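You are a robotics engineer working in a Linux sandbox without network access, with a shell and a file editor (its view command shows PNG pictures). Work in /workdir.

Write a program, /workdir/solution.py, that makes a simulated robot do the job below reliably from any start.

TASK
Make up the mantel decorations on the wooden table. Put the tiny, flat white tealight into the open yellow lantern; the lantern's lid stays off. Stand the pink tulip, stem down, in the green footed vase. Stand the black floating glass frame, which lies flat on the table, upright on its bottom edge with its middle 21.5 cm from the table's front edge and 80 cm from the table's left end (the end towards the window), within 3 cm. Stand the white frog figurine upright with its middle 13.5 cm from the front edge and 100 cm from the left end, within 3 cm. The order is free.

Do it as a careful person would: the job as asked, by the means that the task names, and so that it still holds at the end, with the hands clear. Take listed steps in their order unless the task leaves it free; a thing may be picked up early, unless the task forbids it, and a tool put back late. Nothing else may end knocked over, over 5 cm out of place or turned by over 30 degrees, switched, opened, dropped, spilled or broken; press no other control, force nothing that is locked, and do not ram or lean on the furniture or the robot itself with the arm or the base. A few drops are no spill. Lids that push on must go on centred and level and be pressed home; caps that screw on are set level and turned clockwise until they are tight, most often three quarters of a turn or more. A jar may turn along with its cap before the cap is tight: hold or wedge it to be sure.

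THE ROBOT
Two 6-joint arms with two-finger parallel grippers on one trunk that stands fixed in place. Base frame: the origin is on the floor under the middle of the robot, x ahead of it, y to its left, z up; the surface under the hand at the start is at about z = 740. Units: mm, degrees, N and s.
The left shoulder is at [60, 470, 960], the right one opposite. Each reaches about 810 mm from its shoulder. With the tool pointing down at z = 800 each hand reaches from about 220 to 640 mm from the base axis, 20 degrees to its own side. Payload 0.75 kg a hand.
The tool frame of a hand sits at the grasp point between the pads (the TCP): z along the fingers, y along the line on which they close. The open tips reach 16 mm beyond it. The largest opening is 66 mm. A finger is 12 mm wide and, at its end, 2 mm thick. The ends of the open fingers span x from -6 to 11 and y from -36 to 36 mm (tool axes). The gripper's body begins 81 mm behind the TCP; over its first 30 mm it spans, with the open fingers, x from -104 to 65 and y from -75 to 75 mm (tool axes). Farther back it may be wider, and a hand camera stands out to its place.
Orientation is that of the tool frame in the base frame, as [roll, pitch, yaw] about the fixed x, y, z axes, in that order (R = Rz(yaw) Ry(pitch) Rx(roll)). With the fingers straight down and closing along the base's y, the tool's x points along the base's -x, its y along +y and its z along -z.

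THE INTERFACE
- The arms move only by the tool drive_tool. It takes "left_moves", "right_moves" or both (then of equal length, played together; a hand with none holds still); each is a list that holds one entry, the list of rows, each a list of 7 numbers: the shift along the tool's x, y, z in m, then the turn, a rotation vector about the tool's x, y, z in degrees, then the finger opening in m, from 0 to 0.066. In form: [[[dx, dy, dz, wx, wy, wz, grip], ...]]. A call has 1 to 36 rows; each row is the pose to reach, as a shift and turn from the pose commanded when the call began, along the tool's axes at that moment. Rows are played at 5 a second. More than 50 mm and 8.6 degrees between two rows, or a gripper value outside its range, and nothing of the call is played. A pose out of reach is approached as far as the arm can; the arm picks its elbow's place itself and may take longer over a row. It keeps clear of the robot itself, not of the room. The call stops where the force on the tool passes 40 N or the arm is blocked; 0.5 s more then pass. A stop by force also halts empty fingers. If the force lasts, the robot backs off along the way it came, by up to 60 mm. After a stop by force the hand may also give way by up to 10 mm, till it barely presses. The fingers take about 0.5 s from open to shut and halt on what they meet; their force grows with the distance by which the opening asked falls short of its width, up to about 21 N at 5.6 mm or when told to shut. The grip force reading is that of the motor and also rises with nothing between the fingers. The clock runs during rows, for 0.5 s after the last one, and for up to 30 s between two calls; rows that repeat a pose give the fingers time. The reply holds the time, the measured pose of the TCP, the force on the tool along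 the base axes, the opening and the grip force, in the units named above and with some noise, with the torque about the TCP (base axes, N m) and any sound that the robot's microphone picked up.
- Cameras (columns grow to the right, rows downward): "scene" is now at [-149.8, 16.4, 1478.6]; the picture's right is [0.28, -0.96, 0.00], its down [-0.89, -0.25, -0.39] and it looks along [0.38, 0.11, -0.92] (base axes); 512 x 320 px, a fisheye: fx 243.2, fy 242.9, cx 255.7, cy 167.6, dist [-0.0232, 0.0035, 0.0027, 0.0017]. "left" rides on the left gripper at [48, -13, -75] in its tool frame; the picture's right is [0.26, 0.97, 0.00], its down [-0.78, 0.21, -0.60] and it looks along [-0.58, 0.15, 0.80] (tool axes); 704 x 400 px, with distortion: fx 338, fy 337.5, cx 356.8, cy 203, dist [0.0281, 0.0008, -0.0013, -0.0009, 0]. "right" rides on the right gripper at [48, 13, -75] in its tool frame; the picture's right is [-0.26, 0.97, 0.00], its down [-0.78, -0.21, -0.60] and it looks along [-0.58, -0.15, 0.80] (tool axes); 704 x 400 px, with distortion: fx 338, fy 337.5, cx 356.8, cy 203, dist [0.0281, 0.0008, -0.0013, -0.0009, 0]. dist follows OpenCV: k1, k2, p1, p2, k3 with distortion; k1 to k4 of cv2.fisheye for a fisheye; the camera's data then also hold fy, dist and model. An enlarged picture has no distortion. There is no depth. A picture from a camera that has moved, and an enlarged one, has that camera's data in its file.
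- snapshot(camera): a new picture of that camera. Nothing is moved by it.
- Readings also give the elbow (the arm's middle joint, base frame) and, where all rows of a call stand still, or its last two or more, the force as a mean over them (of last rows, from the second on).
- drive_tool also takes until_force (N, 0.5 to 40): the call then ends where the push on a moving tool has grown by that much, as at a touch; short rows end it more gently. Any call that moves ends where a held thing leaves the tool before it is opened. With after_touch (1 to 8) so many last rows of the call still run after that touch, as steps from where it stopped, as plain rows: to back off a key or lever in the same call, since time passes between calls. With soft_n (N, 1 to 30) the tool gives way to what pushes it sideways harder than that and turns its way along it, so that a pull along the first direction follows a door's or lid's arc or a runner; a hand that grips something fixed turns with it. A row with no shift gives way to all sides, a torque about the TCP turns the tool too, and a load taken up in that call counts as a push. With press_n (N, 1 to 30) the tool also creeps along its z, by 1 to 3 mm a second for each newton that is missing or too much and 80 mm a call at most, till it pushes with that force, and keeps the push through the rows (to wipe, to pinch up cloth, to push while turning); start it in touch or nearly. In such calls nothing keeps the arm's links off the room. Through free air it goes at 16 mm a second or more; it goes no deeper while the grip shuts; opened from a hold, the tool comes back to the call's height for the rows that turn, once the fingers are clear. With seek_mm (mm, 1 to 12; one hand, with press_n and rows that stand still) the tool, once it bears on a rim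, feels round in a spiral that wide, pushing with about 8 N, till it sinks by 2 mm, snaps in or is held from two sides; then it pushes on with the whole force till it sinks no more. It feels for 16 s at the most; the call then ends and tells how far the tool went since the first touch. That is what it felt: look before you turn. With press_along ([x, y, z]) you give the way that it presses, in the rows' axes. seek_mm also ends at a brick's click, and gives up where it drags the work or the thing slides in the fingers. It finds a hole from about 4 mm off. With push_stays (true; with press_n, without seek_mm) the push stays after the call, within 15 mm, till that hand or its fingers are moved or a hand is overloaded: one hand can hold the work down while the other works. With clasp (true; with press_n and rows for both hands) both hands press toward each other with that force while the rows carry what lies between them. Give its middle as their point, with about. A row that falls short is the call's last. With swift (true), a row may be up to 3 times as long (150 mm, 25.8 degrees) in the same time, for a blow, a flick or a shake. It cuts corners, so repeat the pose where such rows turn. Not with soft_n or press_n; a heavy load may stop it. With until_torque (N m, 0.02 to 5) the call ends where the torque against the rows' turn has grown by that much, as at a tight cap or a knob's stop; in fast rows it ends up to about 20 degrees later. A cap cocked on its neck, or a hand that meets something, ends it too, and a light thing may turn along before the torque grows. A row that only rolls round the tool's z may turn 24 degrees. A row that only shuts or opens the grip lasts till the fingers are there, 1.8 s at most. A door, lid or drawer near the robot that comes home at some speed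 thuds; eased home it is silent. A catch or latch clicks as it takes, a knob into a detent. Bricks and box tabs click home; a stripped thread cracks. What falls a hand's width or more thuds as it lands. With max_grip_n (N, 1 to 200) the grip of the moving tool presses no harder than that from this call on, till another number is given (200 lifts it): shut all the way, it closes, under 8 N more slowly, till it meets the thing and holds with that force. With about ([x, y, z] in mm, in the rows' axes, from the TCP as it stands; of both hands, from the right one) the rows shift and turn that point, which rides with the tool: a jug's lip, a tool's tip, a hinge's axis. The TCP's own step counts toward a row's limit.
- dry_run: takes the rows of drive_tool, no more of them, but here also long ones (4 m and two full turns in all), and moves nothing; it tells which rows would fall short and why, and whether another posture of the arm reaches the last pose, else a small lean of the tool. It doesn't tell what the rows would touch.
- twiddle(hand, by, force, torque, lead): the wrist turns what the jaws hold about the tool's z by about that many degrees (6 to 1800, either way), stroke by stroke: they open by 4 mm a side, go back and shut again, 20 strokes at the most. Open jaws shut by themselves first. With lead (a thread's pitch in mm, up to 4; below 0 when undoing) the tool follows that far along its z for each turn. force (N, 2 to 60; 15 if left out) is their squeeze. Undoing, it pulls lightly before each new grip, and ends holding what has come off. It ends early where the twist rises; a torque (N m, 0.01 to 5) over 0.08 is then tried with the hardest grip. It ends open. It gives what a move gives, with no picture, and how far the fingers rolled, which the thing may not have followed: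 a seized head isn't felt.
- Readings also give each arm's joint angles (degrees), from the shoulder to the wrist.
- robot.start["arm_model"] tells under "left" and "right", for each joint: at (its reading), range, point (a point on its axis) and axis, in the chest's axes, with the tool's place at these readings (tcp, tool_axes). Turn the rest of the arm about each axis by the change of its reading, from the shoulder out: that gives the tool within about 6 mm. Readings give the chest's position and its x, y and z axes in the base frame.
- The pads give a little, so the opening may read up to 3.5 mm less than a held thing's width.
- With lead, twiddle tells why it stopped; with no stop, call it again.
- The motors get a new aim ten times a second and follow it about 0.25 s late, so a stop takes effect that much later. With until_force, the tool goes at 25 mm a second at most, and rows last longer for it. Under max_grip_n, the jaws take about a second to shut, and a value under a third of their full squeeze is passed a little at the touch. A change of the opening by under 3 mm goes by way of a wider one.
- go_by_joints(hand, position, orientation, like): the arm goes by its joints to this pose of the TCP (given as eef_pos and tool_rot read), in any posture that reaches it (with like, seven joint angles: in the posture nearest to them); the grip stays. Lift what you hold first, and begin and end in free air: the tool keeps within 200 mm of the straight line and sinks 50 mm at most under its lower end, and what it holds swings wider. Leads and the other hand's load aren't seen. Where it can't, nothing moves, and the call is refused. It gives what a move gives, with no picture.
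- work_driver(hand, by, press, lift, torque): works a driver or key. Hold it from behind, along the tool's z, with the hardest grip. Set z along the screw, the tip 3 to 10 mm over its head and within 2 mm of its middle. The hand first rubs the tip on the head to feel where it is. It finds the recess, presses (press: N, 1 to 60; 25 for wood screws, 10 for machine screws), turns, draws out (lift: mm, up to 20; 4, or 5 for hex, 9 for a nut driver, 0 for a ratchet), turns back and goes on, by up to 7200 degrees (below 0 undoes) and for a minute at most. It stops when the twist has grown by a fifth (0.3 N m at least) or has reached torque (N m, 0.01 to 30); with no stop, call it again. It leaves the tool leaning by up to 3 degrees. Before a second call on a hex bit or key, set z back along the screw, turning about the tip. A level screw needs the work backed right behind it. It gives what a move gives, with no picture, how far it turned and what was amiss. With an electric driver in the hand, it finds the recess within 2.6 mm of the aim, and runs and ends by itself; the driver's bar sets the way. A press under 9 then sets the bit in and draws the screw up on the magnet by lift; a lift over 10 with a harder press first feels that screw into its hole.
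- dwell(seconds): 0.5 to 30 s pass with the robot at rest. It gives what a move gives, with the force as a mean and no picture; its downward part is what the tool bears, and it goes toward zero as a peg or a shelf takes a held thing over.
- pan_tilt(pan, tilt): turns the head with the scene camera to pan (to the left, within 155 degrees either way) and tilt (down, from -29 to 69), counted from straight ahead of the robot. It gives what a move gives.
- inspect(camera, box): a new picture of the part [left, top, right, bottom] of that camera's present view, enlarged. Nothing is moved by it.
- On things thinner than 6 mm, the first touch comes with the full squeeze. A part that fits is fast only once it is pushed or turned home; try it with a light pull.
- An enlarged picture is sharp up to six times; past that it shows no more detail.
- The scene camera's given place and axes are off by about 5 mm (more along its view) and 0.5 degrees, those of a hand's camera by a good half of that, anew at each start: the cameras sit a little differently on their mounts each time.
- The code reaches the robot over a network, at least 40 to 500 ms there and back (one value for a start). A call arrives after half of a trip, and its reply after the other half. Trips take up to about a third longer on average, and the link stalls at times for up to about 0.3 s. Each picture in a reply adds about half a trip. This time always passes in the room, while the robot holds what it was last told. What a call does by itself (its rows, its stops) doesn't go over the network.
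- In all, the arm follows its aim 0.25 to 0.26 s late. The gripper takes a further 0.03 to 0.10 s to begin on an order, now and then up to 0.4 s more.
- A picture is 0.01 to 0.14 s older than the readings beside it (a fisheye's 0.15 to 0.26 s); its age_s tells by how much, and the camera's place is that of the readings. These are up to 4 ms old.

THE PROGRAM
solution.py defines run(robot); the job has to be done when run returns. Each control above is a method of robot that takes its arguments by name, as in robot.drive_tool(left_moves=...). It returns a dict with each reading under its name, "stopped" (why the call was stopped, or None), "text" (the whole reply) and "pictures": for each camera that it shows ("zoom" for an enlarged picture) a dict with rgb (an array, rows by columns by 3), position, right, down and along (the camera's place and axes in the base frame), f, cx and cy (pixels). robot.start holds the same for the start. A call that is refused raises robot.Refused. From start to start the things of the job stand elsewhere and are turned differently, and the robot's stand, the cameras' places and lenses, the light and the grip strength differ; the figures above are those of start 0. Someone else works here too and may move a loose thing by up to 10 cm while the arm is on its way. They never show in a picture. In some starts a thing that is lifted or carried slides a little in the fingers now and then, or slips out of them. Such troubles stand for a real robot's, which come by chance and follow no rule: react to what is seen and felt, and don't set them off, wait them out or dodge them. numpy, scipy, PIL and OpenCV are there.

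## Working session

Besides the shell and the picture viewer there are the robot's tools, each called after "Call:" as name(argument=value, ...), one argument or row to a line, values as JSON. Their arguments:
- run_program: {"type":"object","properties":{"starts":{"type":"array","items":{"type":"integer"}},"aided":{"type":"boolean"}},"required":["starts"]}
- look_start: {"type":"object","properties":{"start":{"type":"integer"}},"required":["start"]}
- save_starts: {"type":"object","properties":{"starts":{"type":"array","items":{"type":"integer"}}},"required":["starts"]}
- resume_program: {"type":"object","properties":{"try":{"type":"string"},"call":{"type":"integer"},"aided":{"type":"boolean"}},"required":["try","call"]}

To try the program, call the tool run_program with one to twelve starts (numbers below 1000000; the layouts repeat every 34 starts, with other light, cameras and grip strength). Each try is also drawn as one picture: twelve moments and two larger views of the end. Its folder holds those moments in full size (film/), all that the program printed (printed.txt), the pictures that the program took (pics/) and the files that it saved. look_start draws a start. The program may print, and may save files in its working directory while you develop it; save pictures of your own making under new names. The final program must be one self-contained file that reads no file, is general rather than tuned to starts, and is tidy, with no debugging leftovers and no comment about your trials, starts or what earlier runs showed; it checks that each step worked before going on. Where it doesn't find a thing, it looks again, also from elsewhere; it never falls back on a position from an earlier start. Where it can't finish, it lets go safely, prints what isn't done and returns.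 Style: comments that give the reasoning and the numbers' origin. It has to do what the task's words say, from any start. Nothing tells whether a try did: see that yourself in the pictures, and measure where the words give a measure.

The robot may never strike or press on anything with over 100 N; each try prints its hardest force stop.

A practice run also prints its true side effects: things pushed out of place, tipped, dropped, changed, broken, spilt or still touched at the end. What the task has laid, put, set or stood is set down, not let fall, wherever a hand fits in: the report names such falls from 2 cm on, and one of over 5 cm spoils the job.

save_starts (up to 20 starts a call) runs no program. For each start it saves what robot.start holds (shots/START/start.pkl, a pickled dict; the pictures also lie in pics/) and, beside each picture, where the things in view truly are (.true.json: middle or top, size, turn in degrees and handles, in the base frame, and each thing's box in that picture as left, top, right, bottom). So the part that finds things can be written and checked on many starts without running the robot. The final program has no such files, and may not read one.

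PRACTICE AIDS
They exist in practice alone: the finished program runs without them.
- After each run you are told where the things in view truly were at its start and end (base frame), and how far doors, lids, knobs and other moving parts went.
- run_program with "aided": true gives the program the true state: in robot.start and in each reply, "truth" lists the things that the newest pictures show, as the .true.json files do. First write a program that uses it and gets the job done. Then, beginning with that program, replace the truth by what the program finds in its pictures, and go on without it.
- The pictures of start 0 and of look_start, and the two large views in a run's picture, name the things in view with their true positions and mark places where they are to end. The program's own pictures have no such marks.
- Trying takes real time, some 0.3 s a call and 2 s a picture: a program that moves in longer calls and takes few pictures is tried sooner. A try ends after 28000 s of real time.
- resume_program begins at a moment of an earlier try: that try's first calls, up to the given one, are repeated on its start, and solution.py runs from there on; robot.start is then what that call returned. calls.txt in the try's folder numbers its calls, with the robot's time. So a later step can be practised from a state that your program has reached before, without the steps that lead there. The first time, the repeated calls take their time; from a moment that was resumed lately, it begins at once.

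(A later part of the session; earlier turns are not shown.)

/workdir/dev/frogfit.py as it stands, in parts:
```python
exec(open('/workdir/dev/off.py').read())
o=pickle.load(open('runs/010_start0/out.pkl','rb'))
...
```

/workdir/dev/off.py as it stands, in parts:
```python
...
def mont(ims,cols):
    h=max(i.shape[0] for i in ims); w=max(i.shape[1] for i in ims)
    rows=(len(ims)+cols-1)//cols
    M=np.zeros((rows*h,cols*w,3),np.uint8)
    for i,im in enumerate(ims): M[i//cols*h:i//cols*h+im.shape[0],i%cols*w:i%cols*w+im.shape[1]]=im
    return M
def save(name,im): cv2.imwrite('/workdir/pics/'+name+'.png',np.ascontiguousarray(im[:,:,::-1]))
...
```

Call:
run_program(
  starts=[0],
  aided=true,
)

```text
start 0: the program ran to its end; ended at 253 s after 142 calls; force stops 0; side effects: tulip is still touched; picture: runs/011_start0/film.png
truly, at the start (base frame, mm): tealight middle [350.0, 417.0, 748.0], turned -89.0 degrees; ceramic lantern middle [393.0, 147.0, 848.0], turned 119.0 degrees; silk tulip middle [416.0, 259.0, 751.0], turned -90.0 degrees; footed vase middle [462.0, 419.0, 828.0], turned 161.0 degrees; floating frame middle [404.0, -180.0, 755.0], turned 90.0 degrees; framing table top [575.0, -150.0, 740.0], turned -90.0 degrees; frog figurine middle [375.0, -340.0, 790.0], turned -90.0 degrees; glazed poppy photo middle [403.0, -180.0, 756.0], turned 90.0 degrees; floating frame pane middle [403.0, -180.0, 754.0], turned 90.0 degrees
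truly, at the end (base frame, mm): tealight middle [350.0, 417.0, 748.0], turned -89.0 degrees; ceramic lantern middle [393.0, 147.0, 848.0], turned 119.0 degrees; silk tulip middle [96.0, 471.0, 1128.0], turned -95.0 degrees; footed vase middle [441.0, 442.0, 828.0], turned -169.0 degrees; floating frame middle [404.0, -180.0, 755.0], turned 90.0 degrees; framing table top [575.0, -150.0, 740.0], turned -90.0 degrees; frog figurine middle [400.0, -462.0, 790.0], turned -90.0 degrees; top rail middle [630.0, -400.0, 957.0], turned 78.0 degrees; glazed beach photo middle [630.0, -400.0, 853.0], turned 78.0 degrees; floating frame middle [630.0, -400.0, 854.0], turned 78.0 degrees; sponge middle [580.0, -580.0, 756.0]; glazed poppy photo middle [403.0, -180.0, 756.0], turned 90.0 degrees; floating frame pane middle [403.0, -180.0, 754.0], turned 90.0 degrees; top rail middle [507.0, -180.0, 755.0], turned 90.0 degrees; right framing table drawer middle [603.0, -558.0, 611.0], slid to 0.0 (shut 0.0, open 685.0); glazed desert photo middle [780.0, -421.0, 742.0], turned 0.0 degrees
truly, parts that move: green candle key slides from 0 (shut) to 2 (open) mm: -0 at the start, -0 to -0 on the way, -0 at the end; cream candle key slides from 0 (shut) to 2 (open) mm: -0 at the start, -0 to -0 on the way, -0 at the end; minute hand turns from 0 (shut) to 360 (open) degrees: 0 at the start, 0 to 0 on the way, 0 at the end; hour hand turns from 0 (shut) to 360 (open) degrees: -0 at the start, -0 to -0 on the way, -0 at the end; second hand turns from 0 (shut) to 360 (open) degrees: -0 at the start, -0 to -0 on the way, -0 at the end; left framing table drawer slides from 0 (shut) to 685 (open) mm: 0 at the start, 0 to 0 on the way, 0 at the end; right framing table drawer slides from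 0 (shut) to 685 (open) mm: 0 at the start, 0 to 0 on the way, 0 at the end
.1]
   T silk tulip [456.0, 423.0, 1074.0] yaw -119.0 tilt 6 [941.0, 1207.0]
[  4.2 -27.2 137.5 -17.5 -21.   16.3]
z1100 tcp [ 452.5  421.3 1101.2] w 0.7 F [1.  2.2 7.8]
   T silk tulip [456.0, 425.0, 1026.0] yaw -118.0 tilt 6 [893.0, 1160.0]
   T footed vase [462.0, 419.0, 828.0] yaw 161.0 tilt 0 [740.0, 916.0]
z1000 tcp [ 453.4  422.2 1000.5] w 0.6 F [ 3.8 -0.7  9.9]
   T silk tulip [457.0, 426.0, 926.0] yaw -117.0 tilt 5 [793.0, 1059.0]
   T footed vase [462.0, 419.0, 828.0] yaw 161.0 tilt 0 [740.0, 916.0]
z975 tcp [453.1 419.7 975.4] w 0.6 F [3.2 0.  9.2]
   T silk tulip [456.0, 425.0, 901.0] yaw -117.0 tilt 6 [768.0, 1035.0]
   T footed vase [462.0, 419.0, 828.0] yaw 161.0 tilt 0 [740.0, 916.0]
z965 tcp [452.9 420.1 972.1] w 0.6 F [ 0.9 -2.4 14.7]
   T silk tulip [456.0, 425.0, 898.0] yaw -116.0 tilt 6 [765.0, 1031.0]
   T footed vase [462.0, 419.0, 828.0] yaw 160.0 tilt 0 [740.0, 916.0]
z955 tcp [453.2 418.6 970.7] w 1.2 F [-9.8 -1.5 24.7]
   T silk tulip [456.0, 424.0, 898.0] yaw -114.0 tilt 6 [764.0, 1031.0]
   T footed vase [462.0, 419.0, 828.0] yaw 161.0 tilt 0 [740.0, 916.0]
loose tcp [453.3 418.7 958.5] w 9.9 F [-1.9 -1.2  8.1]
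   T silk tulip [454.0, 425.0, 886.0] yaw -110.0 tilt 6 [753.0, 1020.0]
open tcp [454.4 419.3 962.3] w 10.8 F [ 0.6 -0.3 12.6]
   T silk tulip [456.0, 425.0, 890.0] yaw -109.0 tilt 7 [756.0, 1023.0]
back tcp [375.6 433.8 983.8] w 14.8 F [14.2  1.1 -8.4]
   T silk tulip [387.0, 437.0, 911.0] yaw -105.0 tilt 8 [777.0, 1044.0]
   T footed vase [421.0, 437.0, 835.0] yaw -170.0 tilt 13 [737.0, 933.0]
at tcp [ 381.3 -325.2  815.6] w 66.0 F [-5.6 -2.9  5.5]
   T frog figurine [375.0, -340.0, 790.0] yaw -90.0 tilt 0 [740.0, 839.0]
shut tcp [ 382.2 -324.7  816. ] w 39.7 F [-4.8 -2.6  5.5]
   T frog figurine [372.0, -340.0, 790.0] yaw -90.0 tilt 0 [740.0, 839.0]
lift tcp [ 381.1 -324.5  828.8] w 39.7 F [ 6.1  3.2 -1.9]
   T frog figurine [372.0, -340.0, 802.0] yaw -90.0 tilt 0 [753.0, 852.0]
over tcp [ 410.7 -445.2  827.8] w 39.7 F [ 8.   1.2 -0.1]
   T frog figurine [401.0, -461.0, 801.0] yaw -90.0 tilt 1 [751.0, 851.0]
down tcp [ 410.6 -446.   816.1] w 39.6 F [ 2.6 -0.9 10.9]
   T frog figurine [400.0, -461.0, 790.0] yaw -90.0 tilt 1 [740.0, 840.0]
open tcp [ 410.4 -445.4  814.2] w 65.8 F [-0.7 -0.3  4.6]
   T frog figurine [400.0, -462.0, 790.0] yaw -90.0 tilt 0 [740.0, 839.0]
up tcp [ 410.8 -444.9  915.8] w 65.8 F [-0.5 -0.2 -9.5]
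   T frog figurine [400.0, -462.0, 790.0] yaw -90.0 tilt 0 [740.0, 839.0]
real 378.9376208782196
```

```bash
cd /workdir; R=$(ls -d runs/*start0 | tail -1); echo $R; head -22 $R/printed.txt | cut -c1-130; python3 - <<E
exec(open('/workdir/dev/off.py').read())
o=pickle.load(open('$R/out.pkl','rb'))
V=o['views']
def lab(v,w=440,h=280):
    im=v[1]['rgb']; s=min(w/im.shape[1],h/im.shape[0]); im=cv2.resize(im,None,fx=s,fy=s,interpolation=cv2.INTER_AREA); cv2.putText(im,v[0],(3,14),0,0.5,(255,255,0)); return im
save('a',mont([lab(v) for v in V],4))
E
```

```text
runs/011_start0
rms 0.3074658339592604 head [-3.4  0.4 -4.6  0.4  0.5  0.1] [(array([ 1. ,  0.4, -0.6, -3. ,  1.6, -2. ]), array([ 1.4,  1.3, -4.3
real 181.333393573761
at tcp [489.7 258.  763.9] w 36.6 F [ 0.4 -2.  19. ]
   T silk tulip [417.0, 259.0, 747.0] yaw -90.0 tilt 86 [722.0, 771.0]
shut tcp [489.  262.1 758. ] w 2.2 F [-0.4  2.  17.6]
   T silk tulip [416.0, 262.0, 755.0] yaw -92.0 tilt 89 [731.0, 780.0]
lift tcp [483.6 261.  786.1] w 1.3 F [-2.   2.5 -8.9]
   T silk tulip [412.0, 262.0, 787.0] yaw -93.0 tilt 92 [761.0, 813.0]
lift tcp [ 458.1  258.8 1036.2] w 1.3 F [ -1.2   0.9 -10.1]
   T silk tulip [386.0, 262.0, 1035.0] yaw -94.0 tilt 91 [1010.0, 1060.0]
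hover tcp [ 453.2  419.7 1149.6] w 0.7 F [ 9.9 -2.  -4.1]
   T silk tulip [456.0, 423.0, 1074.0] yaw -119.0 tilt 6 [941.0, 1207.0]
[  4.2 -27.2 137.5 -17.5 -21.   16.3]
z1100 tcp [ 452.5  421.3 1101.2] w 0.7 F [1.  2.2 7.8]
   T silk tulip [456.0, 425.0, 1026.0] yaw -118.0 tilt 6 [893.0, 1160.0]
   T footed vase [462.0, 419.0, 828.0] yaw 161.0 tilt 0 [740.0, 916.0]
z1000 tcp [ 453.4  422.2 1000.5] w 0.6 F [ 3.8 -0.7  9.9]
   T silk tulip [457.0, 426.0, 926.0] yaw -117.0 tilt 5 [793.0, 1059.0]
   T footed vase [462.0, 419.0, 828.0] yaw 161.0 tilt 0 [740.0, 916.0]
z975 tcp [453.1 419.7 975.4] w 0.6 F [3.2 0.  9.2]
   T silk tulip [456.0, 425.0, 901.0] yaw -117.0 tilt 6 [768.0, 1035.0]
   T footed vase [462.0, 419.0, 828.0] yaw 161.0 tilt 0 [740.0, 916.0]
```

View /workdir/pics/a.png

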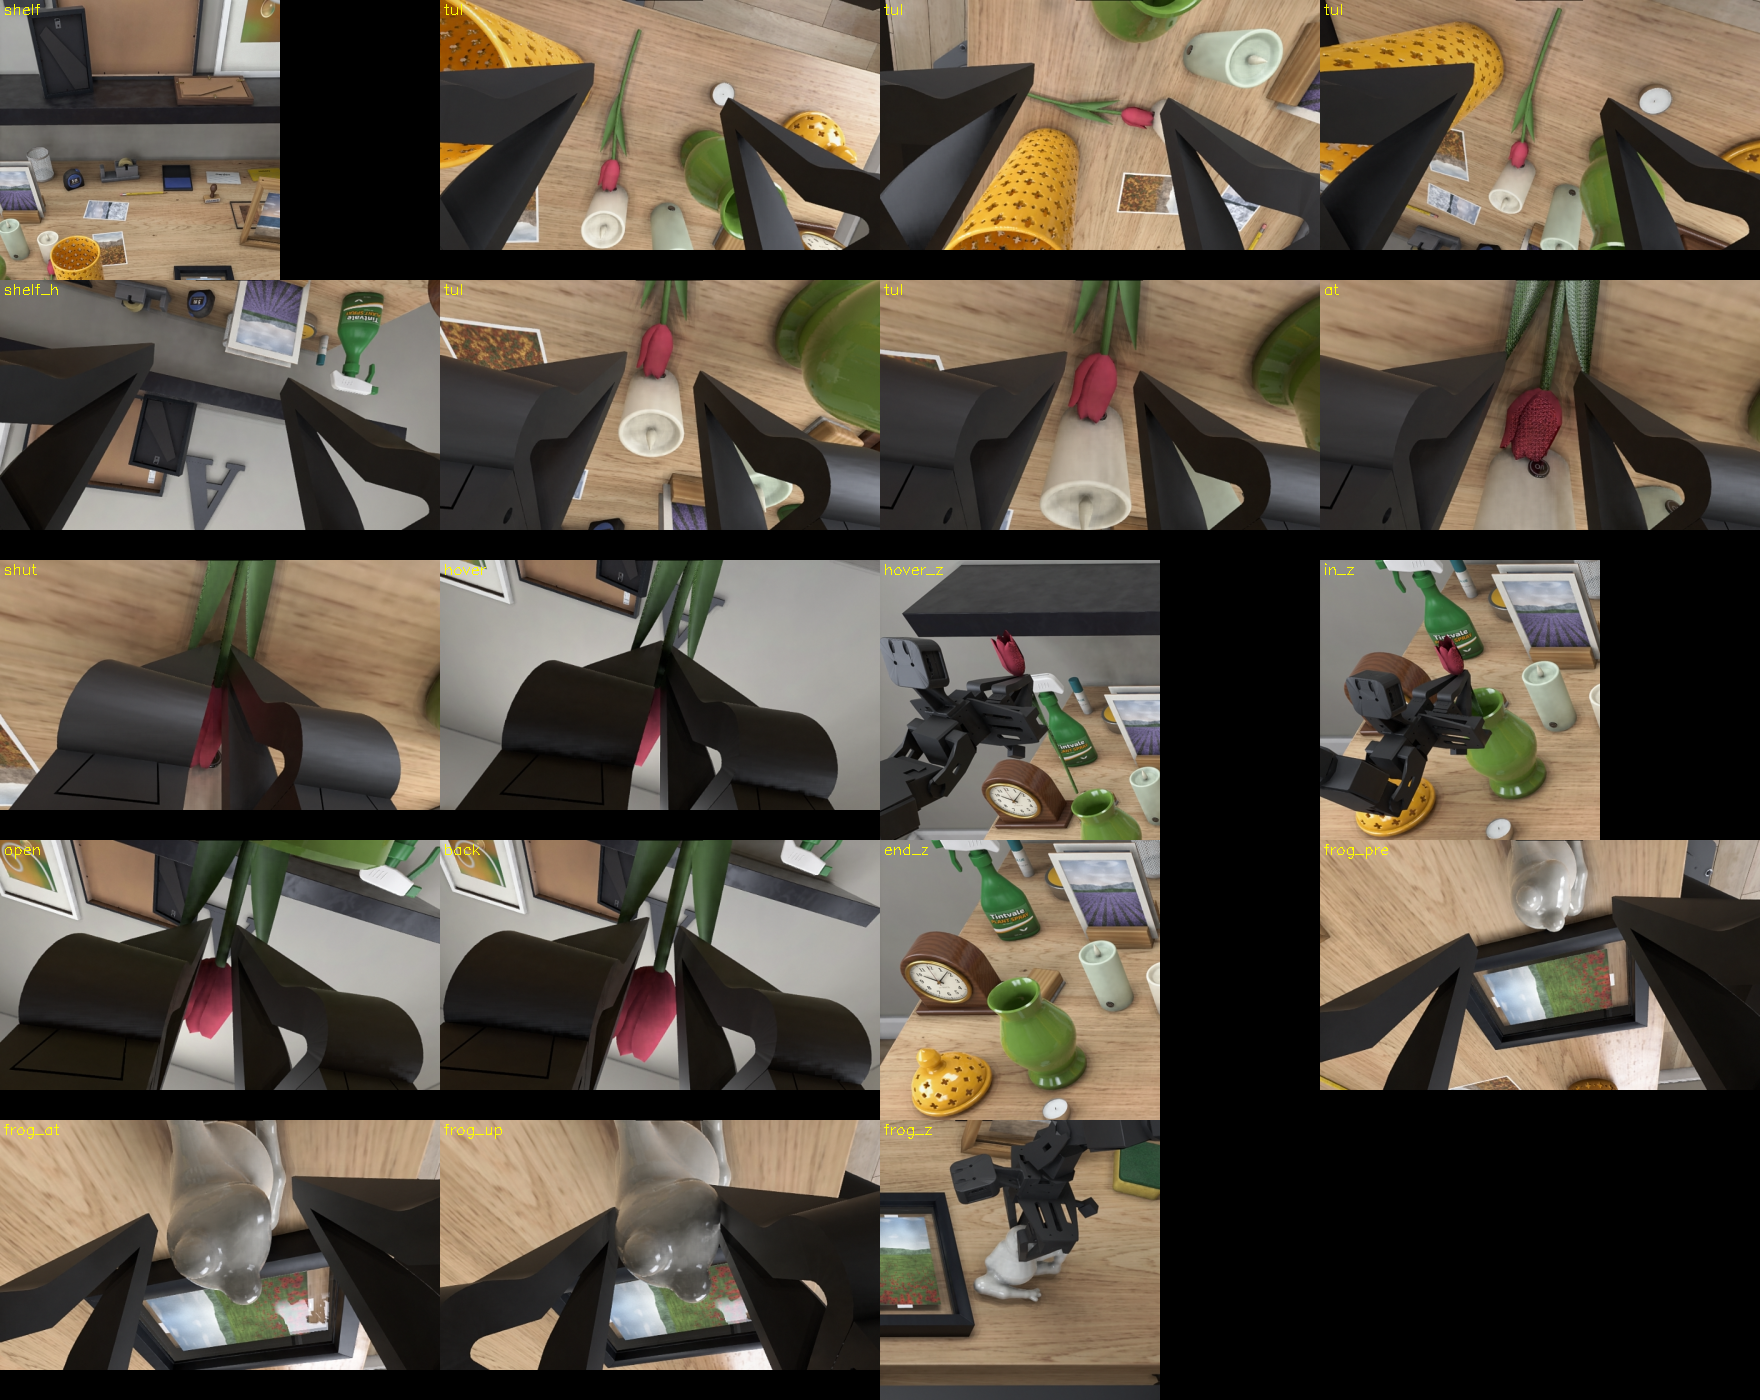

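```bash
cd /workdir && ls -la . src dev runs pics | head -120 && cat src/a_core.py
```

```text
.:
total 68
drwxr-xr-x  8 agent agent  4096 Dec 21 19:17 .
drwxr-xr-x 22 root  root   4096 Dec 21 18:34 ..
drwxr-xr-x  2 agent agent  4096 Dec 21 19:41 dev
-rw-r--r--  1 agent agent   589 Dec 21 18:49 mont.py
drwxr-xr-x  2 agent agent  4096 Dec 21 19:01 pics
drwxr-xr-x 13 agent agent  4096 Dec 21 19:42 runs
drwxr-xr-x 42 agent agent  4096 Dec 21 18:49 shots
-rw-r--r--  1 agent agent 27673 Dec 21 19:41 solution.py
drwxr-xr-x  2 agent agent  4096 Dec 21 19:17 src
drwxr-xr-x  3 agent agent  4096 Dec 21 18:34 start0
-rw-r--r--  1 agent agent   988 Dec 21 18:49 tab.py

dev:
total 468
drwxr-xr-x 2 agent agent   4096 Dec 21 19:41 .
drwxr-xr-x 8 agent agent   4096 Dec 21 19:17 ..
-rw-r--r-- 1 agent agent   1830 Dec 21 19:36 carve.py
-rw-r--r-- 1 agent agent   1853 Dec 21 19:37 col.py
-rw-r--r-- 1 agent agent   1237 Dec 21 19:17 common.py
-rw-r--r-- 1 agent agent   2024 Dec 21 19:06 fit.py
-rw-r--r-- 1 agent agent   2059 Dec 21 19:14 fr.py
-rw-r--r-- 1 agent agent 407242 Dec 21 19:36 frog_occ.npy
-rw-r--r-- 1 agent agent   2357 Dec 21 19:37 frogfit.py
-rw-r--r-- 1 agent agent   2977 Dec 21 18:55 lib0.py
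-rw-r--r-- 1 agent agent   1574 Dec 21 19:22 off.py
-rw-r--r-- 1 agent agent    967 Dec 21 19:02 reg.py
-rw-r--r-- 1 agent agent   3427 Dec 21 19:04 reg2.py
-rw-r--r-- 1 agent agent   2557 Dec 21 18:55 t1.py
-rw-r--r-- 1 agent agent   1578 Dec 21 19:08 t2.py
-rw-r--r-- 1 agent agent   1403 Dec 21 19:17 t3.py
-rw-r--r-- 1 agent agent   3158 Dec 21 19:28 t4.py
-rw-r--r-- 1 agent agent   3032 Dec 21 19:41 t5.py

pics:
total 13628
drwxr-xr-x 2 agent agent    4096 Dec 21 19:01 .
drwxr-xr-x 8 agent agent    4096 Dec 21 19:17 ..
-rw-r--r-- 1 agent agent 2716483 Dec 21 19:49 a.png
-rw-r--r-- 1 agent agent 2259542 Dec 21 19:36 b.png
-rw-r--r-- 1 agent agent 3006795 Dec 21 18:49 m0.png
-rw-r--r-- 1 agent agent 2976754 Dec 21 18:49 m1.png
-rw-r--r-- 1 agent agent 2973832 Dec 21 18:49 m2.png

runs:
total 52
drwxr-xr-x 13 agent agent 4096 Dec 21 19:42 .
drwxr-xr-x  8 agent agent 4096 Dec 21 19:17 ..
drwxr-xr-x  3 agent agent 4096 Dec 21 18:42 002_start1
drwxr-xr-x  4 agent agent 4096 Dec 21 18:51 004_start0
drwxr-xr-x  4 agent agent 4096 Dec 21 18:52 005_start0
drwxr-xr-x  4 agent agent 4096 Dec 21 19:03 006_start0
drwxr-xr-x  4 agent agent 4096 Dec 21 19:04 006_start1
drwxr-xr-x  4 agent agent 4096 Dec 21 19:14 007_start0
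drwxr-xr-x  4 agent agent 4096 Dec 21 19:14 007_start7
drwxr-xr-x  4 agent agent 4096 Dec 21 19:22 008_start0
drwxr-xr-x  4 agent agent 4096 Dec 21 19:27 009_start0
drwxr-xr-x  4 agent agent 4096 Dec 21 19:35 010_start0
drwxr-xr-x  4 agent agent 4096 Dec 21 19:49 011_start0

src:
total 32
drwxr-xr-x 2 agent agent  4096 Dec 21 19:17 .
drwxr-xr-x 8 agent agent  4096 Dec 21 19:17 ..
-rw-r--r-- 1 agent agent 23404 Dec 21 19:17 a_core.py
import cv2
import numpy as np
from scipy.optimize import least_squares, minimize
from scipy.spatial.transform import Rotation

TABLE_Z = 740.0                   # height of the table top, from the robot's description
UP = np.array([0.0, 0.0, 1.0])
DOWN = np.diag([-1.0, 1.0, -1.0])  # tool axes with the fingers down, closing along y
WIDE = 66.0                       # largest opening


class Trouble(Exception):
    """A step did not work out; the caller looks again and retries or gives up."""


# ---------------------------------------------------------------- geometry

def rot_x(deg):
    c, s = np.cos(np.radians(deg)), np.sin(np.radians(deg))
    return np.array([[1, 0, 0], [0, c, -s], [0, s, c]])


def rot_y(deg):
    c, s = np.cos(np.radians(deg)), np.sin(np.radians(deg))
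    return np.array([[c, 0, s], [0, 1, 0], [-s, 0, c]])


def rot_z(deg):
    c, s = np.cos(np.radians(deg)), np.sin(np.radians(deg))
    return np.array([[c, -s, 0], [s, c, 0], [0, 0, 1]])


def turn(vector):
    """Rotation matrix of a rotation vector in degrees."""
    return cv2.Rodrigues(np.radians(np.asarray(vector, float)))[0]


def turn_vector(matrix):
    return Rotation.from_matrix(matrix).as_rotvec(degrees=True)


def norm(v):
    return float(np.linalg.norm(v))


def unit(v):
    return np.asarray(v, float) / (norm(v) + 1e-12)


def heading(v):
    return float(np.degrees(np.arctan2(v[1], v[0])))


def wrap(deg, period=360.0):
    return (deg + period / 2) % period - period / 2


def angle_between(a, b):
    return float(np.degrees(np.arccos(np.clip(unit(a) @ unit(b), -1, 1))))


def at_height(xy, z):
    return np.array([xy[0], xy[1], z], float)


# -------------------------------------------------------------- kinematics

# Link lengths and joint ranges are those of robot.start["arm_model"], without its locked
# third joint. The left arm is the mirror image of the right one.
UPPER_ARM = np.array([59.55, 0.0, 300.0])
FOREARM = 300.0
HAND = 199.7
JOINT_RANGE = np.array([[-175, 175], [-104, 70], [2, 178], [-175, 175], [-105, 126], [-175, 175.0]])
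MIRROR = {"left": -1, "right": 1}
PARK = np.array([0.0, -45, 110, 0, 113, 0])  # hand high beside the head camera's view of the table


def shoulder(side):
    return np.array([60.0, -470.0 * MIRROR[side], 960.0])


def chain(side, q):
    """Elbow, wrist, TCP and tool axes at the six joint angles q."""
    s = MIRROR[side]
    axes = rot_z(s * q[0]) @ rot_y(q[1])
    elbow = shoulder(side) + axes @ UPPER_ARM
    axes = axes @ rot_y(q[2])
    wrist = elbow + axes[:, 2] * FOREARM
    axes = axes @ rot_z(s * q[3]) @ rot_y(q[4]) @ rot_z(s * q[5])
    return elbow, wrist, wrist + axes[:, 2] * HAND, axes


def forward(side, q):
    return chain(side, q)[2:]


def inverse(side, tcp, axes, like):
    """Joint angles (elbow up, wrist nearest to `like`) for a pose, or None.

    Seven degrees are kept from each stop, for the joints' zero errors and friction, and the
    elbow stays bent by 14 degrees, where the arm still follows a straight line well.
    """
    s = MIRROR[side]
    wrist = tcp - axes[:, 2] * HAND - shoulder(side)
    upper = norm(UPPER_ARM)
    cosine = (wrist @ wrist - upper ** 2 - FOREARM ** 2) / (2 * upper * FOREARM)
    if not -1 < cosine < np.cos(np.radians(14)):
        return None
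    bend = np.arccos(cosine)
    kink = np.degrees(np.arctan2(UPPER_ARM[0], UPPER_ARM[2]))
    lean = np.degrees(np.arctan2(np.hypot(wrist[0], wrist[1]), wrist[2])
                      - np.arctan2(FOREARM * np.sin(bend), upper + FOREARM * np.cos(bend)))
    m = (rot_z(heading(wrist)) @ rot_y(lean + np.degrees(bend))).T @ axes
    found = []
    for flip in (1, -1):
        q = np.array([s * heading(wrist), lean - kink, np.degrees(bend) + kink,
                      s * heading(flip * m[:2, 2]),
                      flip * np.degrees(np.arccos(np.clip(m[2, 2], -1, 1))),
                      s * heading([-flip * m[2, 0], flip * m[2, 1]])])
        if np.all(q > JOINT_RANGE[:, 0] + 7) and np.all(q < JOINT_RANGE[:, 1] - 7):
            found.append(q)
    return min(found, key=lambda q: np.abs(q - like).sum()) if found else None


def straight(side, q, tcp, axes, step=15.0):
    """Joint path along a straight line from the joint angles q to a pose, or None."""
    tcp0, axes0 = forward(side, q)
    swing = turn_vector(axes0.T @ axes)
    count = int(max(norm(tcp - tcp0) / step, norm(swing) / 4)) + 1
    path = []
    for t in np.arange(1, count + 1) / count:
        nxt = inverse(side, tcp0 + t * (tcp - tcp0), axes0 @ turn(t * swing), q)
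        if nxt is None or np.abs(nxt - q).max() > 25:   # out of reach, or the wrist would flip
            return None
        q = nxt
        path.append(q)
    return path


def joint_line(q0, q1, step=3.0):
    count = int(np.abs(q1 - q0).max() / step) + 1
    return [q0 + (q1 - q0) * t for t in np.arange(1, count + 1) / count]


def joint_lag(side, q):
    """Sag and friction of the soft joints in degrees: a joint rests at command + sag -+ friction.

    The figures were fitted to the readings after to-and-fro moves of each joint. Only the
    shoulder's depend much on posture, through the torque of the arm's weight (N m).
    """
    elbow, wrist, tcp, _ = chain(side, q)
    out = rot_z(MIRROR[side] * q[0])[:, 0]
    lever = (np.array([elbow, wrist, tcp]) - shoulder(side)) @ out / 1000
    torque = lever @ [8.2, 8.0, 3.5]
    sag = np.array([0, 0.2 + 0.155 * torque, 0.5, 0, 0, 0])
    friction = np.array([0.22, 0.52 + 0.095 * abs(torque), 0.48, 0.22, 0.3, 0.2])
    return sag, friction


class Arm:
    """One arm, driven in true joint angles: the readings plus the calibrated zero errors."""

    def __init__(self, robot, side):
        self.robot, self.side = robot, side
        self.zero = np.zeros(6)    # true minus read joint angles
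        self.mount = np.zeros(6)   # the hand camera's shift and turn on its mount, in tool axes
        self.drift = np.zeros(6)   # sag beyond joint_lag, learnt on the way; a load shows here
        self.grip = WIDE
        self.command = None        # the joint command that the next rows count from
        self._read(robot.start)

    def _read(self, reply):
        self.read = np.delete(np.array(reply[self.side + "_joint angles"], float), 2)
        self.width = float(reply[self.side + "_width"])
        self.force = np.array(reply[self.side + "_wrist_force"], float)

    @property
    def q(self):
        return self.read + self.zero

    @property
    def tcp(self):
        return forward(self.side, self.q)[0]

    @property
    def axes(self):
        return forward(self.side, self.q)[1]

    def anchor(self):
        """Make the command known, at the start and after a stop, by sending the arm where it is."""
        self.command = self.read - joint_lag(self.side, self.read)[0] - self.drift
        tcp, axes = forward(self.side, self.command)
        try:
            self._read(self.robot.go_by_joints(
                hand=self.side, position=tcp.tolist(),
                orientation=Rotation.from_matrix(axes).as_euler("xyz", degrees=True).tolist(),
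                like=np.insert(self.command, 2, 0).tolist()))
        except self.robot.Refused:
            pass   # the estimate is within the joints' friction, and `drift` takes up the rest

    def _play(self, commands, **options):
        """Send joint commands as rows of drive_tool; return why it stopped early, or None."""
        for first in range(0, len(commands), 36):
            part = commands[first:first + 36]
            tcp0, axes0 = forward(self.side, self.command)
            rows = []
            for q in part:
                tcp, axes = forward(self.side, q)
                rows.append([*(axes0.T @ (tcp - tcp0) / 1000).tolist(),
                             *turn_vector(axes0.T @ axes).tolist(), self.grip / 1000])
            reply = self.robot.drive_tool(**{self.side + "_moves": [rows]}, **options)
            self._read(reply)
            self.command = part[-1]
            if reply["stopped"]:
                self.anchor()
                return reply["stopped"]
        return None

    def follow(self, path, speed=150.0, learn=True):
        """Run through true joint angles at about `speed` mm/s, leading each joint by its lag."""
        knots = np.array([self.q, *path]) - self.zero
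        poses = [forward(self.side, q) for q in knots]
        # A row lasts 0.2 s. Turns count 5 mm a degree, and 30 mm a row (so 6 degrees) leaves
        # room under drive_tool's limits for the lead.
        spans = [max(norm(b[0] - a[0]), 5 * norm(turn_vector(a[1].T @ b[1])), 4 * np.abs(d).max(), 1e-6)
                 for a, b, d in zip(poses, poses[1:], np.diff(knots, axis=0))]
        length = np.r_[0, np.cumsum(spans)]
        stride = min(0.2 * speed, 30.0)
        marks = np.linspace(0, length[-1], int(length[-1] / stride) + 2)
        if length[-1] > 2 * stride > 20:   # ease in and out
            marks = np.sort(np.r_[marks, 0.3 * marks[1], marks[-1] - 0.3 * marks[1]])
        points = np.array([np.interp(marks, length, knots[:, j]) for j in range(6)]).T
        commands, way, held = [], np.zeros(6), points[0].copy()
        for q in points[1:]:
            moving = np.abs(q - held) > 0.08   # about one step of the joints' encoders
            way[moving] = np.sign(q - held)[moving]
            held[moving] = q[moving]
            sag, friction = joint_lag(self.side, q)
            commands.append(q - sag - self.drift + way * friction)
        stopped = self._play(commands + commands[-1:])
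        if stopped:
            raise Trouble(f"the {self.side} arm was stopped: {stopped}")
        if learn:
            self.drift = np.clip(self.drift + 0.6 * np.abs(way) * (self.read - points[-1]), -2, 2)

    def move(self, tcp, axes=None, speed=150.0, within=None, learn=True):
        """Go straight to a pose; with `within` (mm), correct until the TCP is that near."""
        tcp = np.asarray(tcp, float)
        axes = self.axes if axes is None else axes
        for attempt in range(4 if within else 1):
            if attempt and norm(self.tcp - tcp) <= within:
                return
            path = straight(self.side, self.q, tcp, axes)
            if path is None:
                raise Trouble(f"the {self.side} arm cannot reach {np.round(tcp)}")
            self.follow(path, speed, learn)

    def set_grip(self, opening, force=200, rows=1):
        """Bring the fingers to an opening in mm, over some rows; return the width they stop at."""
        for step in np.linspace(min(self.width, WIDE), opening, rows + 1)[1:]:
            self.grip = float(np.clip(step, 0, WIDE))
            self._play([self.command] * 2, max_grip_n=force)
        return self.width

    def rest(self, seconds=0.5):
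        self._read(self.robot.dwell(seconds=seconds))


# ----------------------------------------------------------------- cameras

class View:
    """A picture with its camera's place; `axes` has the rows right, down and along."""

    def __init__(self, picture):
        self.rgb = np.asarray(picture["rgb"])
        self.position = np.array(picture["position"], float)
        self.axes = np.array([picture["right"], picture["down"], picture["along"]], float)
        self.focal = np.array([picture["f"], picture.get("fy", picture["f"])], float)
        self.centre = np.array([picture["cx"], picture["cy"]], float)
        self.dist = picture.get("dist")
        self.fisheye = picture.get("model") == "fisheye"
        self.given = self.position, self.axes

    def _lens(self, xy):
        if self.dist is None:
            return xy
        k, r2 = self.dist, (xy ** 2).sum(1, keepdims=True)
        if self.fisheye:
            r = np.sqrt(r2) + 1e-9
            t = np.arctan(r)
            return xy / r * t * (1 + k[0] * t ** 2 + k[1] * t ** 4 + k[2] * t ** 6 + k[3] * t ** 8)
        skew = np.array([k[3], k[2]])
        return xy * (1 + k[0] * r2 + k[1] * r2 ** 2 + k[4] * r2 ** 3 + 2 * (xy @ skew)[:, None]) + r2 * skew

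    def depth(self, points):
        return (np.atleast_2d(points) - self.position) @ self.axes[2]

    def pixels(self, points):
        local = (np.atleast_2d(points) - self.position) @ self.axes.T
        xy = np.clip(local[:, :2] / np.maximum(local[:, 2:], 1.0), -4, 4)
        return self._lens(xy) * self.focal + self.centre

    def rays(self, pixels):
        seen = (np.atleast_2d(pixels) - self.centre) / self.focal
        xy = seen.copy()
        for _ in range(6):
            xy += seen - self._lens(xy)
        return np.c_[xy, np.ones(len(xy))] @ self.axes

    def on_level(self, pixels, z):
        return hit_level(self.position, self.rays(pixels), z)

    def shows(self, points, margin=2):
        uv = self.pixels(points)
        size = np.array(self.rgb.shape[1::-1])
        return np.all((uv >= margin) & (uv <= size - 1 - margin), axis=1) & (self.depth(points) > 10)


def hit_level(origin, rays, z):
    return origin + rays * ((z - origin[2]) / rays[:, 2])[:, None]


def sample(image, pixels):
    """Bilinear values of an image at pixels of shape (rows, columns, 2)."""
    return cv2.remap(image, pixels.astype(np.float32), None, cv2.INTER_LINEAR)


def place_hand_view(view, side, read, zero, mount):
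    """True place and axes of a hand camera that was read at the joint angles `read`."""
    tcp0, axes0 = forward(side, read)
    tcp, axes = forward(side, read + zero)
    position, camera = view.given
    return (tcp + axes @ (axes0.T @ (position - tcp0) + mount[:3]),
            camera @ axes0 @ (axes @ turn(mount[3:])).T)


def place_head_view(view, error):
    position, camera = view.given
    return position + error[:3], camera @ turn(error[3:]).T


# The table map is a top view at 1 mm a pixel: rows along x, columns along y. It covers
# all of the table that the hand cameras see.
MAP_ORIGIN = np.array([140.0, -800.0])
MAP_SHAPE = (720, 1750)


def top_view(view, origin=MAP_ORIGIN, shape=MAP_SHAPE, z=TABLE_Z):
    """The picture projected on a level plane, and where that is valid."""
    grid = np.mgrid[:shape[0], :shape[1]].reshape(2, -1).T + origin
    points = np.c_[grid, np.full(len(grid), z)]
    uv = view.pixels(points)
    valid = np.all((uv >= 2) & (uv <= np.array(view.rgb.shape[1::-1]) - 3), axis=1)
    return sample(view.rgb, uv.reshape(*shape, 2)), valid.reshape(shape)


def grain(image, valid):
    """Fine detail at even contrast, so that two cameras' pictures of the wood compare."""
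    weight = valid.astype(np.float32)
    grey = np.log(image.astype(np.float32).mean(2) + 8) * weight
    fine, coarse = (cv2.GaussianBlur(grey, (0, 0), s) / (cv2.GaussianBlur(weight, (0, 0), s) + 1e-4)
                    for s in (0.9, 4))
    detail = (fine - coarse) * weight
    return detail / np.sqrt(cv2.GaussianBlur(detail ** 2, (0, 0), 6) + 0.008 ** 2)


def match_grain(view, table_grain, search, tolerance):
    """Pairs of table points, as a hand view and as the map place them; None if too few agree.

    Things that stand up from the table do not fit the plane's homography and drop out.
    """
    half = 16
    middle = view.on_level(view.centre, TABLE_Z)[0, :2] * 0.6 + view.position[:2] * 0.4
    low = np.clip(np.round(middle - MAP_ORIGIN - 380), 0, np.array(MAP_SHAPE) - 100).astype(int)
    shape = tuple(np.minimum(760, np.array(MAP_SHAPE) - low))
    image, valid = top_view(view, MAP_ORIGIN + low, shape)
    lit = image.max(2) > 0.45 * np.median(image[valid].max(1)) if valid.any() else valid
    valid &= cv2.erode(lit.astype(np.uint8), np.ones((7, 7))) > 0   # leaves out the black fingers
    own = grain(image, valid)
    filled = cv2.blur(valid.astype(np.float32), (2 * half + 1,) * 2)
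    pairs = []
    for i in range(half, shape[0] - half, 20):
        for j in range(half, shape[1] - half, 20):
            if filled[i, j] < 0.9:
                continue
            a, b = np.maximum(low + [i, j] - half - search, 0)
            c, d = low + [i, j] + half + search + 1
            score = cv2.matchTemplate(table_grain[a:c, b:d], own[i - half:i + half + 1, j - half:j + half + 1],
                                      cv2.TM_CCOEFF_NORMED)
            _, best, _, (v, u) = cv2.minMaxLoc(score)
            if best > 0.45 and 0 < u < score.shape[0] - 1 and 0 < v < score.shape[1] - 1:
                peak = [0.5 * (lo - hi) / (lo - 2 * best + hi - 1e-9)
                        for lo, hi in ((score[u - 1, v], score[u + 1, v]), (score[u, v - 1], score[u, v + 1]))]
                pairs.append([low[0] + i, low[1] + j, a + u + half + peak[0], b + v + half + peak[1]])
    if len(pairs) < 25:
        return None
    pairs = np.array(pairs).reshape(-1, 2, 2) + MAP_ORIGIN
    agree = cv2.findHomography(pairs[:, 0], pairs[:, 1], cv2.RANSAC, tolerance, maxIters=4000)[1]
    if agree is None or agree.sum() < 25:
        return None
    pairs = pairs[agree.ravel() > 0]
    return np.concatenate([pairs, np.full((len(pairs), 2, 1), TABLE_Z)], axis=2)


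class Eyes:
    """The three cameras, calibrated against each other and the arms on the table's wood grain.

    The hands lie degrees from where they are read, mostly through zero errors of the joints.
    A patch of grain seen by a hand camera and by the head camera must be one point of the
    table; from some hundred such points come the zero errors and the cameras' mounting errors.
    """

    def __init__(self, robot, arms):
        self.robot, self.arms = robot, arms
        self.error = np.zeros(6)   # the head camera's shift and turn, in base axes
        self.sightings = []
        robot.pan_tilt(pan=0, tilt=52)   # centres the table's front half; the head then stays put
        self.whole = View(robot.snapshot(camera="scene")["pictures"]["scene"])

    def zoom(self, points, least=44):
        """An enlarged head picture round some points; a box of 2 x 44 pixels is six times enlarged."""
        uv = self.whole.pixels(points)
        size = np.array(self.whole.rgb.shape[1::-1])
        half = min(max(least, np.ptp(uv, axis=0).max() / 2 + 4), size.min() / 2 - 1)
        middle = np.clip((uv.min(0) + uv.max(0)) / 2, half, size - half)
        box = [int(v) for v in (*(middle - half), *(middle + half))]
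        view = View(self.robot.inspect(camera="scene", box=box)["pictures"]["zoom"])
        view.position, view.axes = place_head_view(view, self.error)
        return view

    def hand(self, arm):
        view = View(self.robot.snapshot(camera=arm.side)["pictures"][arm.side])
        view.position, view.axes = place_hand_view(view, arm.side, arm.read, arm.zero, arm.mount)
        return view

    def survey(self):
        """Enlarged pictures of the whole table, and the map of its grain as the head is read."""
        self.tiles = [self.zoom([x, y, TABLE_Z], 50) for x in (660, 340) for y in (-520, 680, -220, 380, 80)]
        image, valid = self.mosaic()
        self.grain = grain(image, valid)

    def mosaic(self):
        image, valid = np.zeros((*MAP_SHAPE, 3), np.uint8), np.zeros(MAP_SHAPE, bool)
        for tile in self.tiles:
            part, inside = top_view(tile)
            image[inside] = part[inside]
            valid |= inside
        return image, valid

    def sight(self, arm, view):
        """Match a hand view with the map and keep 50 of the pairs for the calibration."""
        probe = View.__new__(View)
        probe.__dict__.update(view.__dict__)
        # Six degrees are 50 mm on the table from the hands' height: search wide, then narrow.
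        for search, tolerance in ((64, 4.0), (12, 2.0), (4, 1.5)):
            pairs = match_grain(probe, self.grain, search, tolerance)
            if pairs is None:
                return False
            position, axes = probe.position, probe.axes
            rays = (pairs[:, 0] - position) @ axes.T

            def misfit(x):
                seen = hit_level(position + x[:3], rays @ axes @ turn(x[3:]).T, TABLE_Z)
                return np.r_[(seen - pairs[:, 1])[:, :2].ravel(), x / 20]

            x = least_squares(misfit, np.zeros(6), loss="soft_l1").x
            probe.position, probe.axes = position + x[:3], axes @ turn(x[3:]).T
        keep = np.linspace(0, len(pairs) - 1, min(50, len(pairs))).astype(int)
        self.sightings.append((arm, arm.read.copy(), view, rays[keep], pairs[keep, 1] - self.whole.given[0]))
        return True

    def calibrate(self):
        """Fit all errors to the sightings; return the misfit on the table in mm (rms).

        The spreads are the description's: head 5 mm and 0.5 degrees, hand cameras half of that,
        joints some degrees. Each sighting also gets 0.15 degrees of play in every joint.
        """
        sides = list(self.arms)
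        spread = np.r_[5, 5, 7, [0.5] * 3, ([1, 1, 1, 2.5, 2.5, 2.5] + [2.5] * 3 + [0.25] * 3) * 2,
                       [0.15] * 6 * len(self.sightings)]
        x = np.zeros(len(spread))
        x[:30] = np.r_[self.error, np.concatenate([np.r_[self.arms[s].zero, self.arms[s].mount] for s in sides])]

        def misfit(sighting, v):
            arm, read, view, rays, head_rays = sighting
            position, axes = place_hand_view(view, arm.side, read, v[6:12] + v[18:], v[12:18])
            by_head = hit_level(self.whole.given[0] + v[:3], head_rays @ turn(v[3:6]).T, TABLE_Z)
            return (hit_level(position, rays @ axes, TABLE_Z) - by_head)[:, :2].ravel()

        for _ in range(5):   # Gauss-Newton; a match is good to 0.5 mm, stray ones are played down
            normal, slope, errors = np.diag(spread ** -2.0), x / spread ** 2, []
            for n, sighting in enumerate(self.sightings):
                own = 6 + 12 * sides.index(sighting[0].side)
                used = np.r_[0:6, own:own + 12, 30 + 6 * n:36 + 6 * n]
                e = misfit(sighting, x[used])
                jacobian = np.array([misfit(sighting, x[used] + d) - e for d in np.eye(24) * 0.01]).T / 0.01
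                weight = 4 / (1 + (e / max(0.7, 2 * np.median(np.abs(e)))) ** 2)
                normal[np.ix_(used, used)] += jacobian.T @ (jacobian * weight[:, None])
                slope[used] += jacobian.T @ (e * weight)
                errors.append(e)
            x -= np.linalg.solve(normal, slope)
        self.cov = np.linalg.inv(normal)[:30, :30]
        self.error = x[:6]
        for n, side in enumerate(sides):
            self.arms[side].zero, self.arms[side].mount = np.split(x[6 + 12 * n:18 + 12 * n], 2)
        for view in (self.whole, *self.tiles):
            view.position, view.axes = place_head_view(view, self.error)
        return float(np.sqrt(np.mean(np.concatenate(errors) ** 2)))


# Poses for the calibration: TCP, the fingers' lean from straight down (a rotation vector) and the
# turn about them. They vary every joint, and keep the hand 6 cm above the lantern (z = 955).
SIGHTS = {
    "left": [((330, 480, 1060), (0, 0, 0), 0), ((260, 420, 1040), (0, 25, 0), -70),
             ((400, 300, 1040), (25, 0, 0), 60), ((400, 60, 1050), (-20, -15, 0), -30),
             ((330, 120, 1040), (0, 10, 0), -130), ((330, 330, 1060), (-30, 0, 0), 30),
             ((300, 300, 1040), (0, -30, 0), 150)],
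    "right": [((300, -480, 1000), (0, 0, 0), 0), ((260, -420, 960), (0, 25, 0), 70),
              ((380, -330, 1000), (-25, 0, 0), -60), ((400, -120, 1030), (20, -15, 0), 30),
              ((330, -160, 1020), (0, 10, 0), 130), ((330, -330, 1000), (30, 0, 0), -30),
              ((300, -300, 1000), (0, -30, 0), -150)],
}
```

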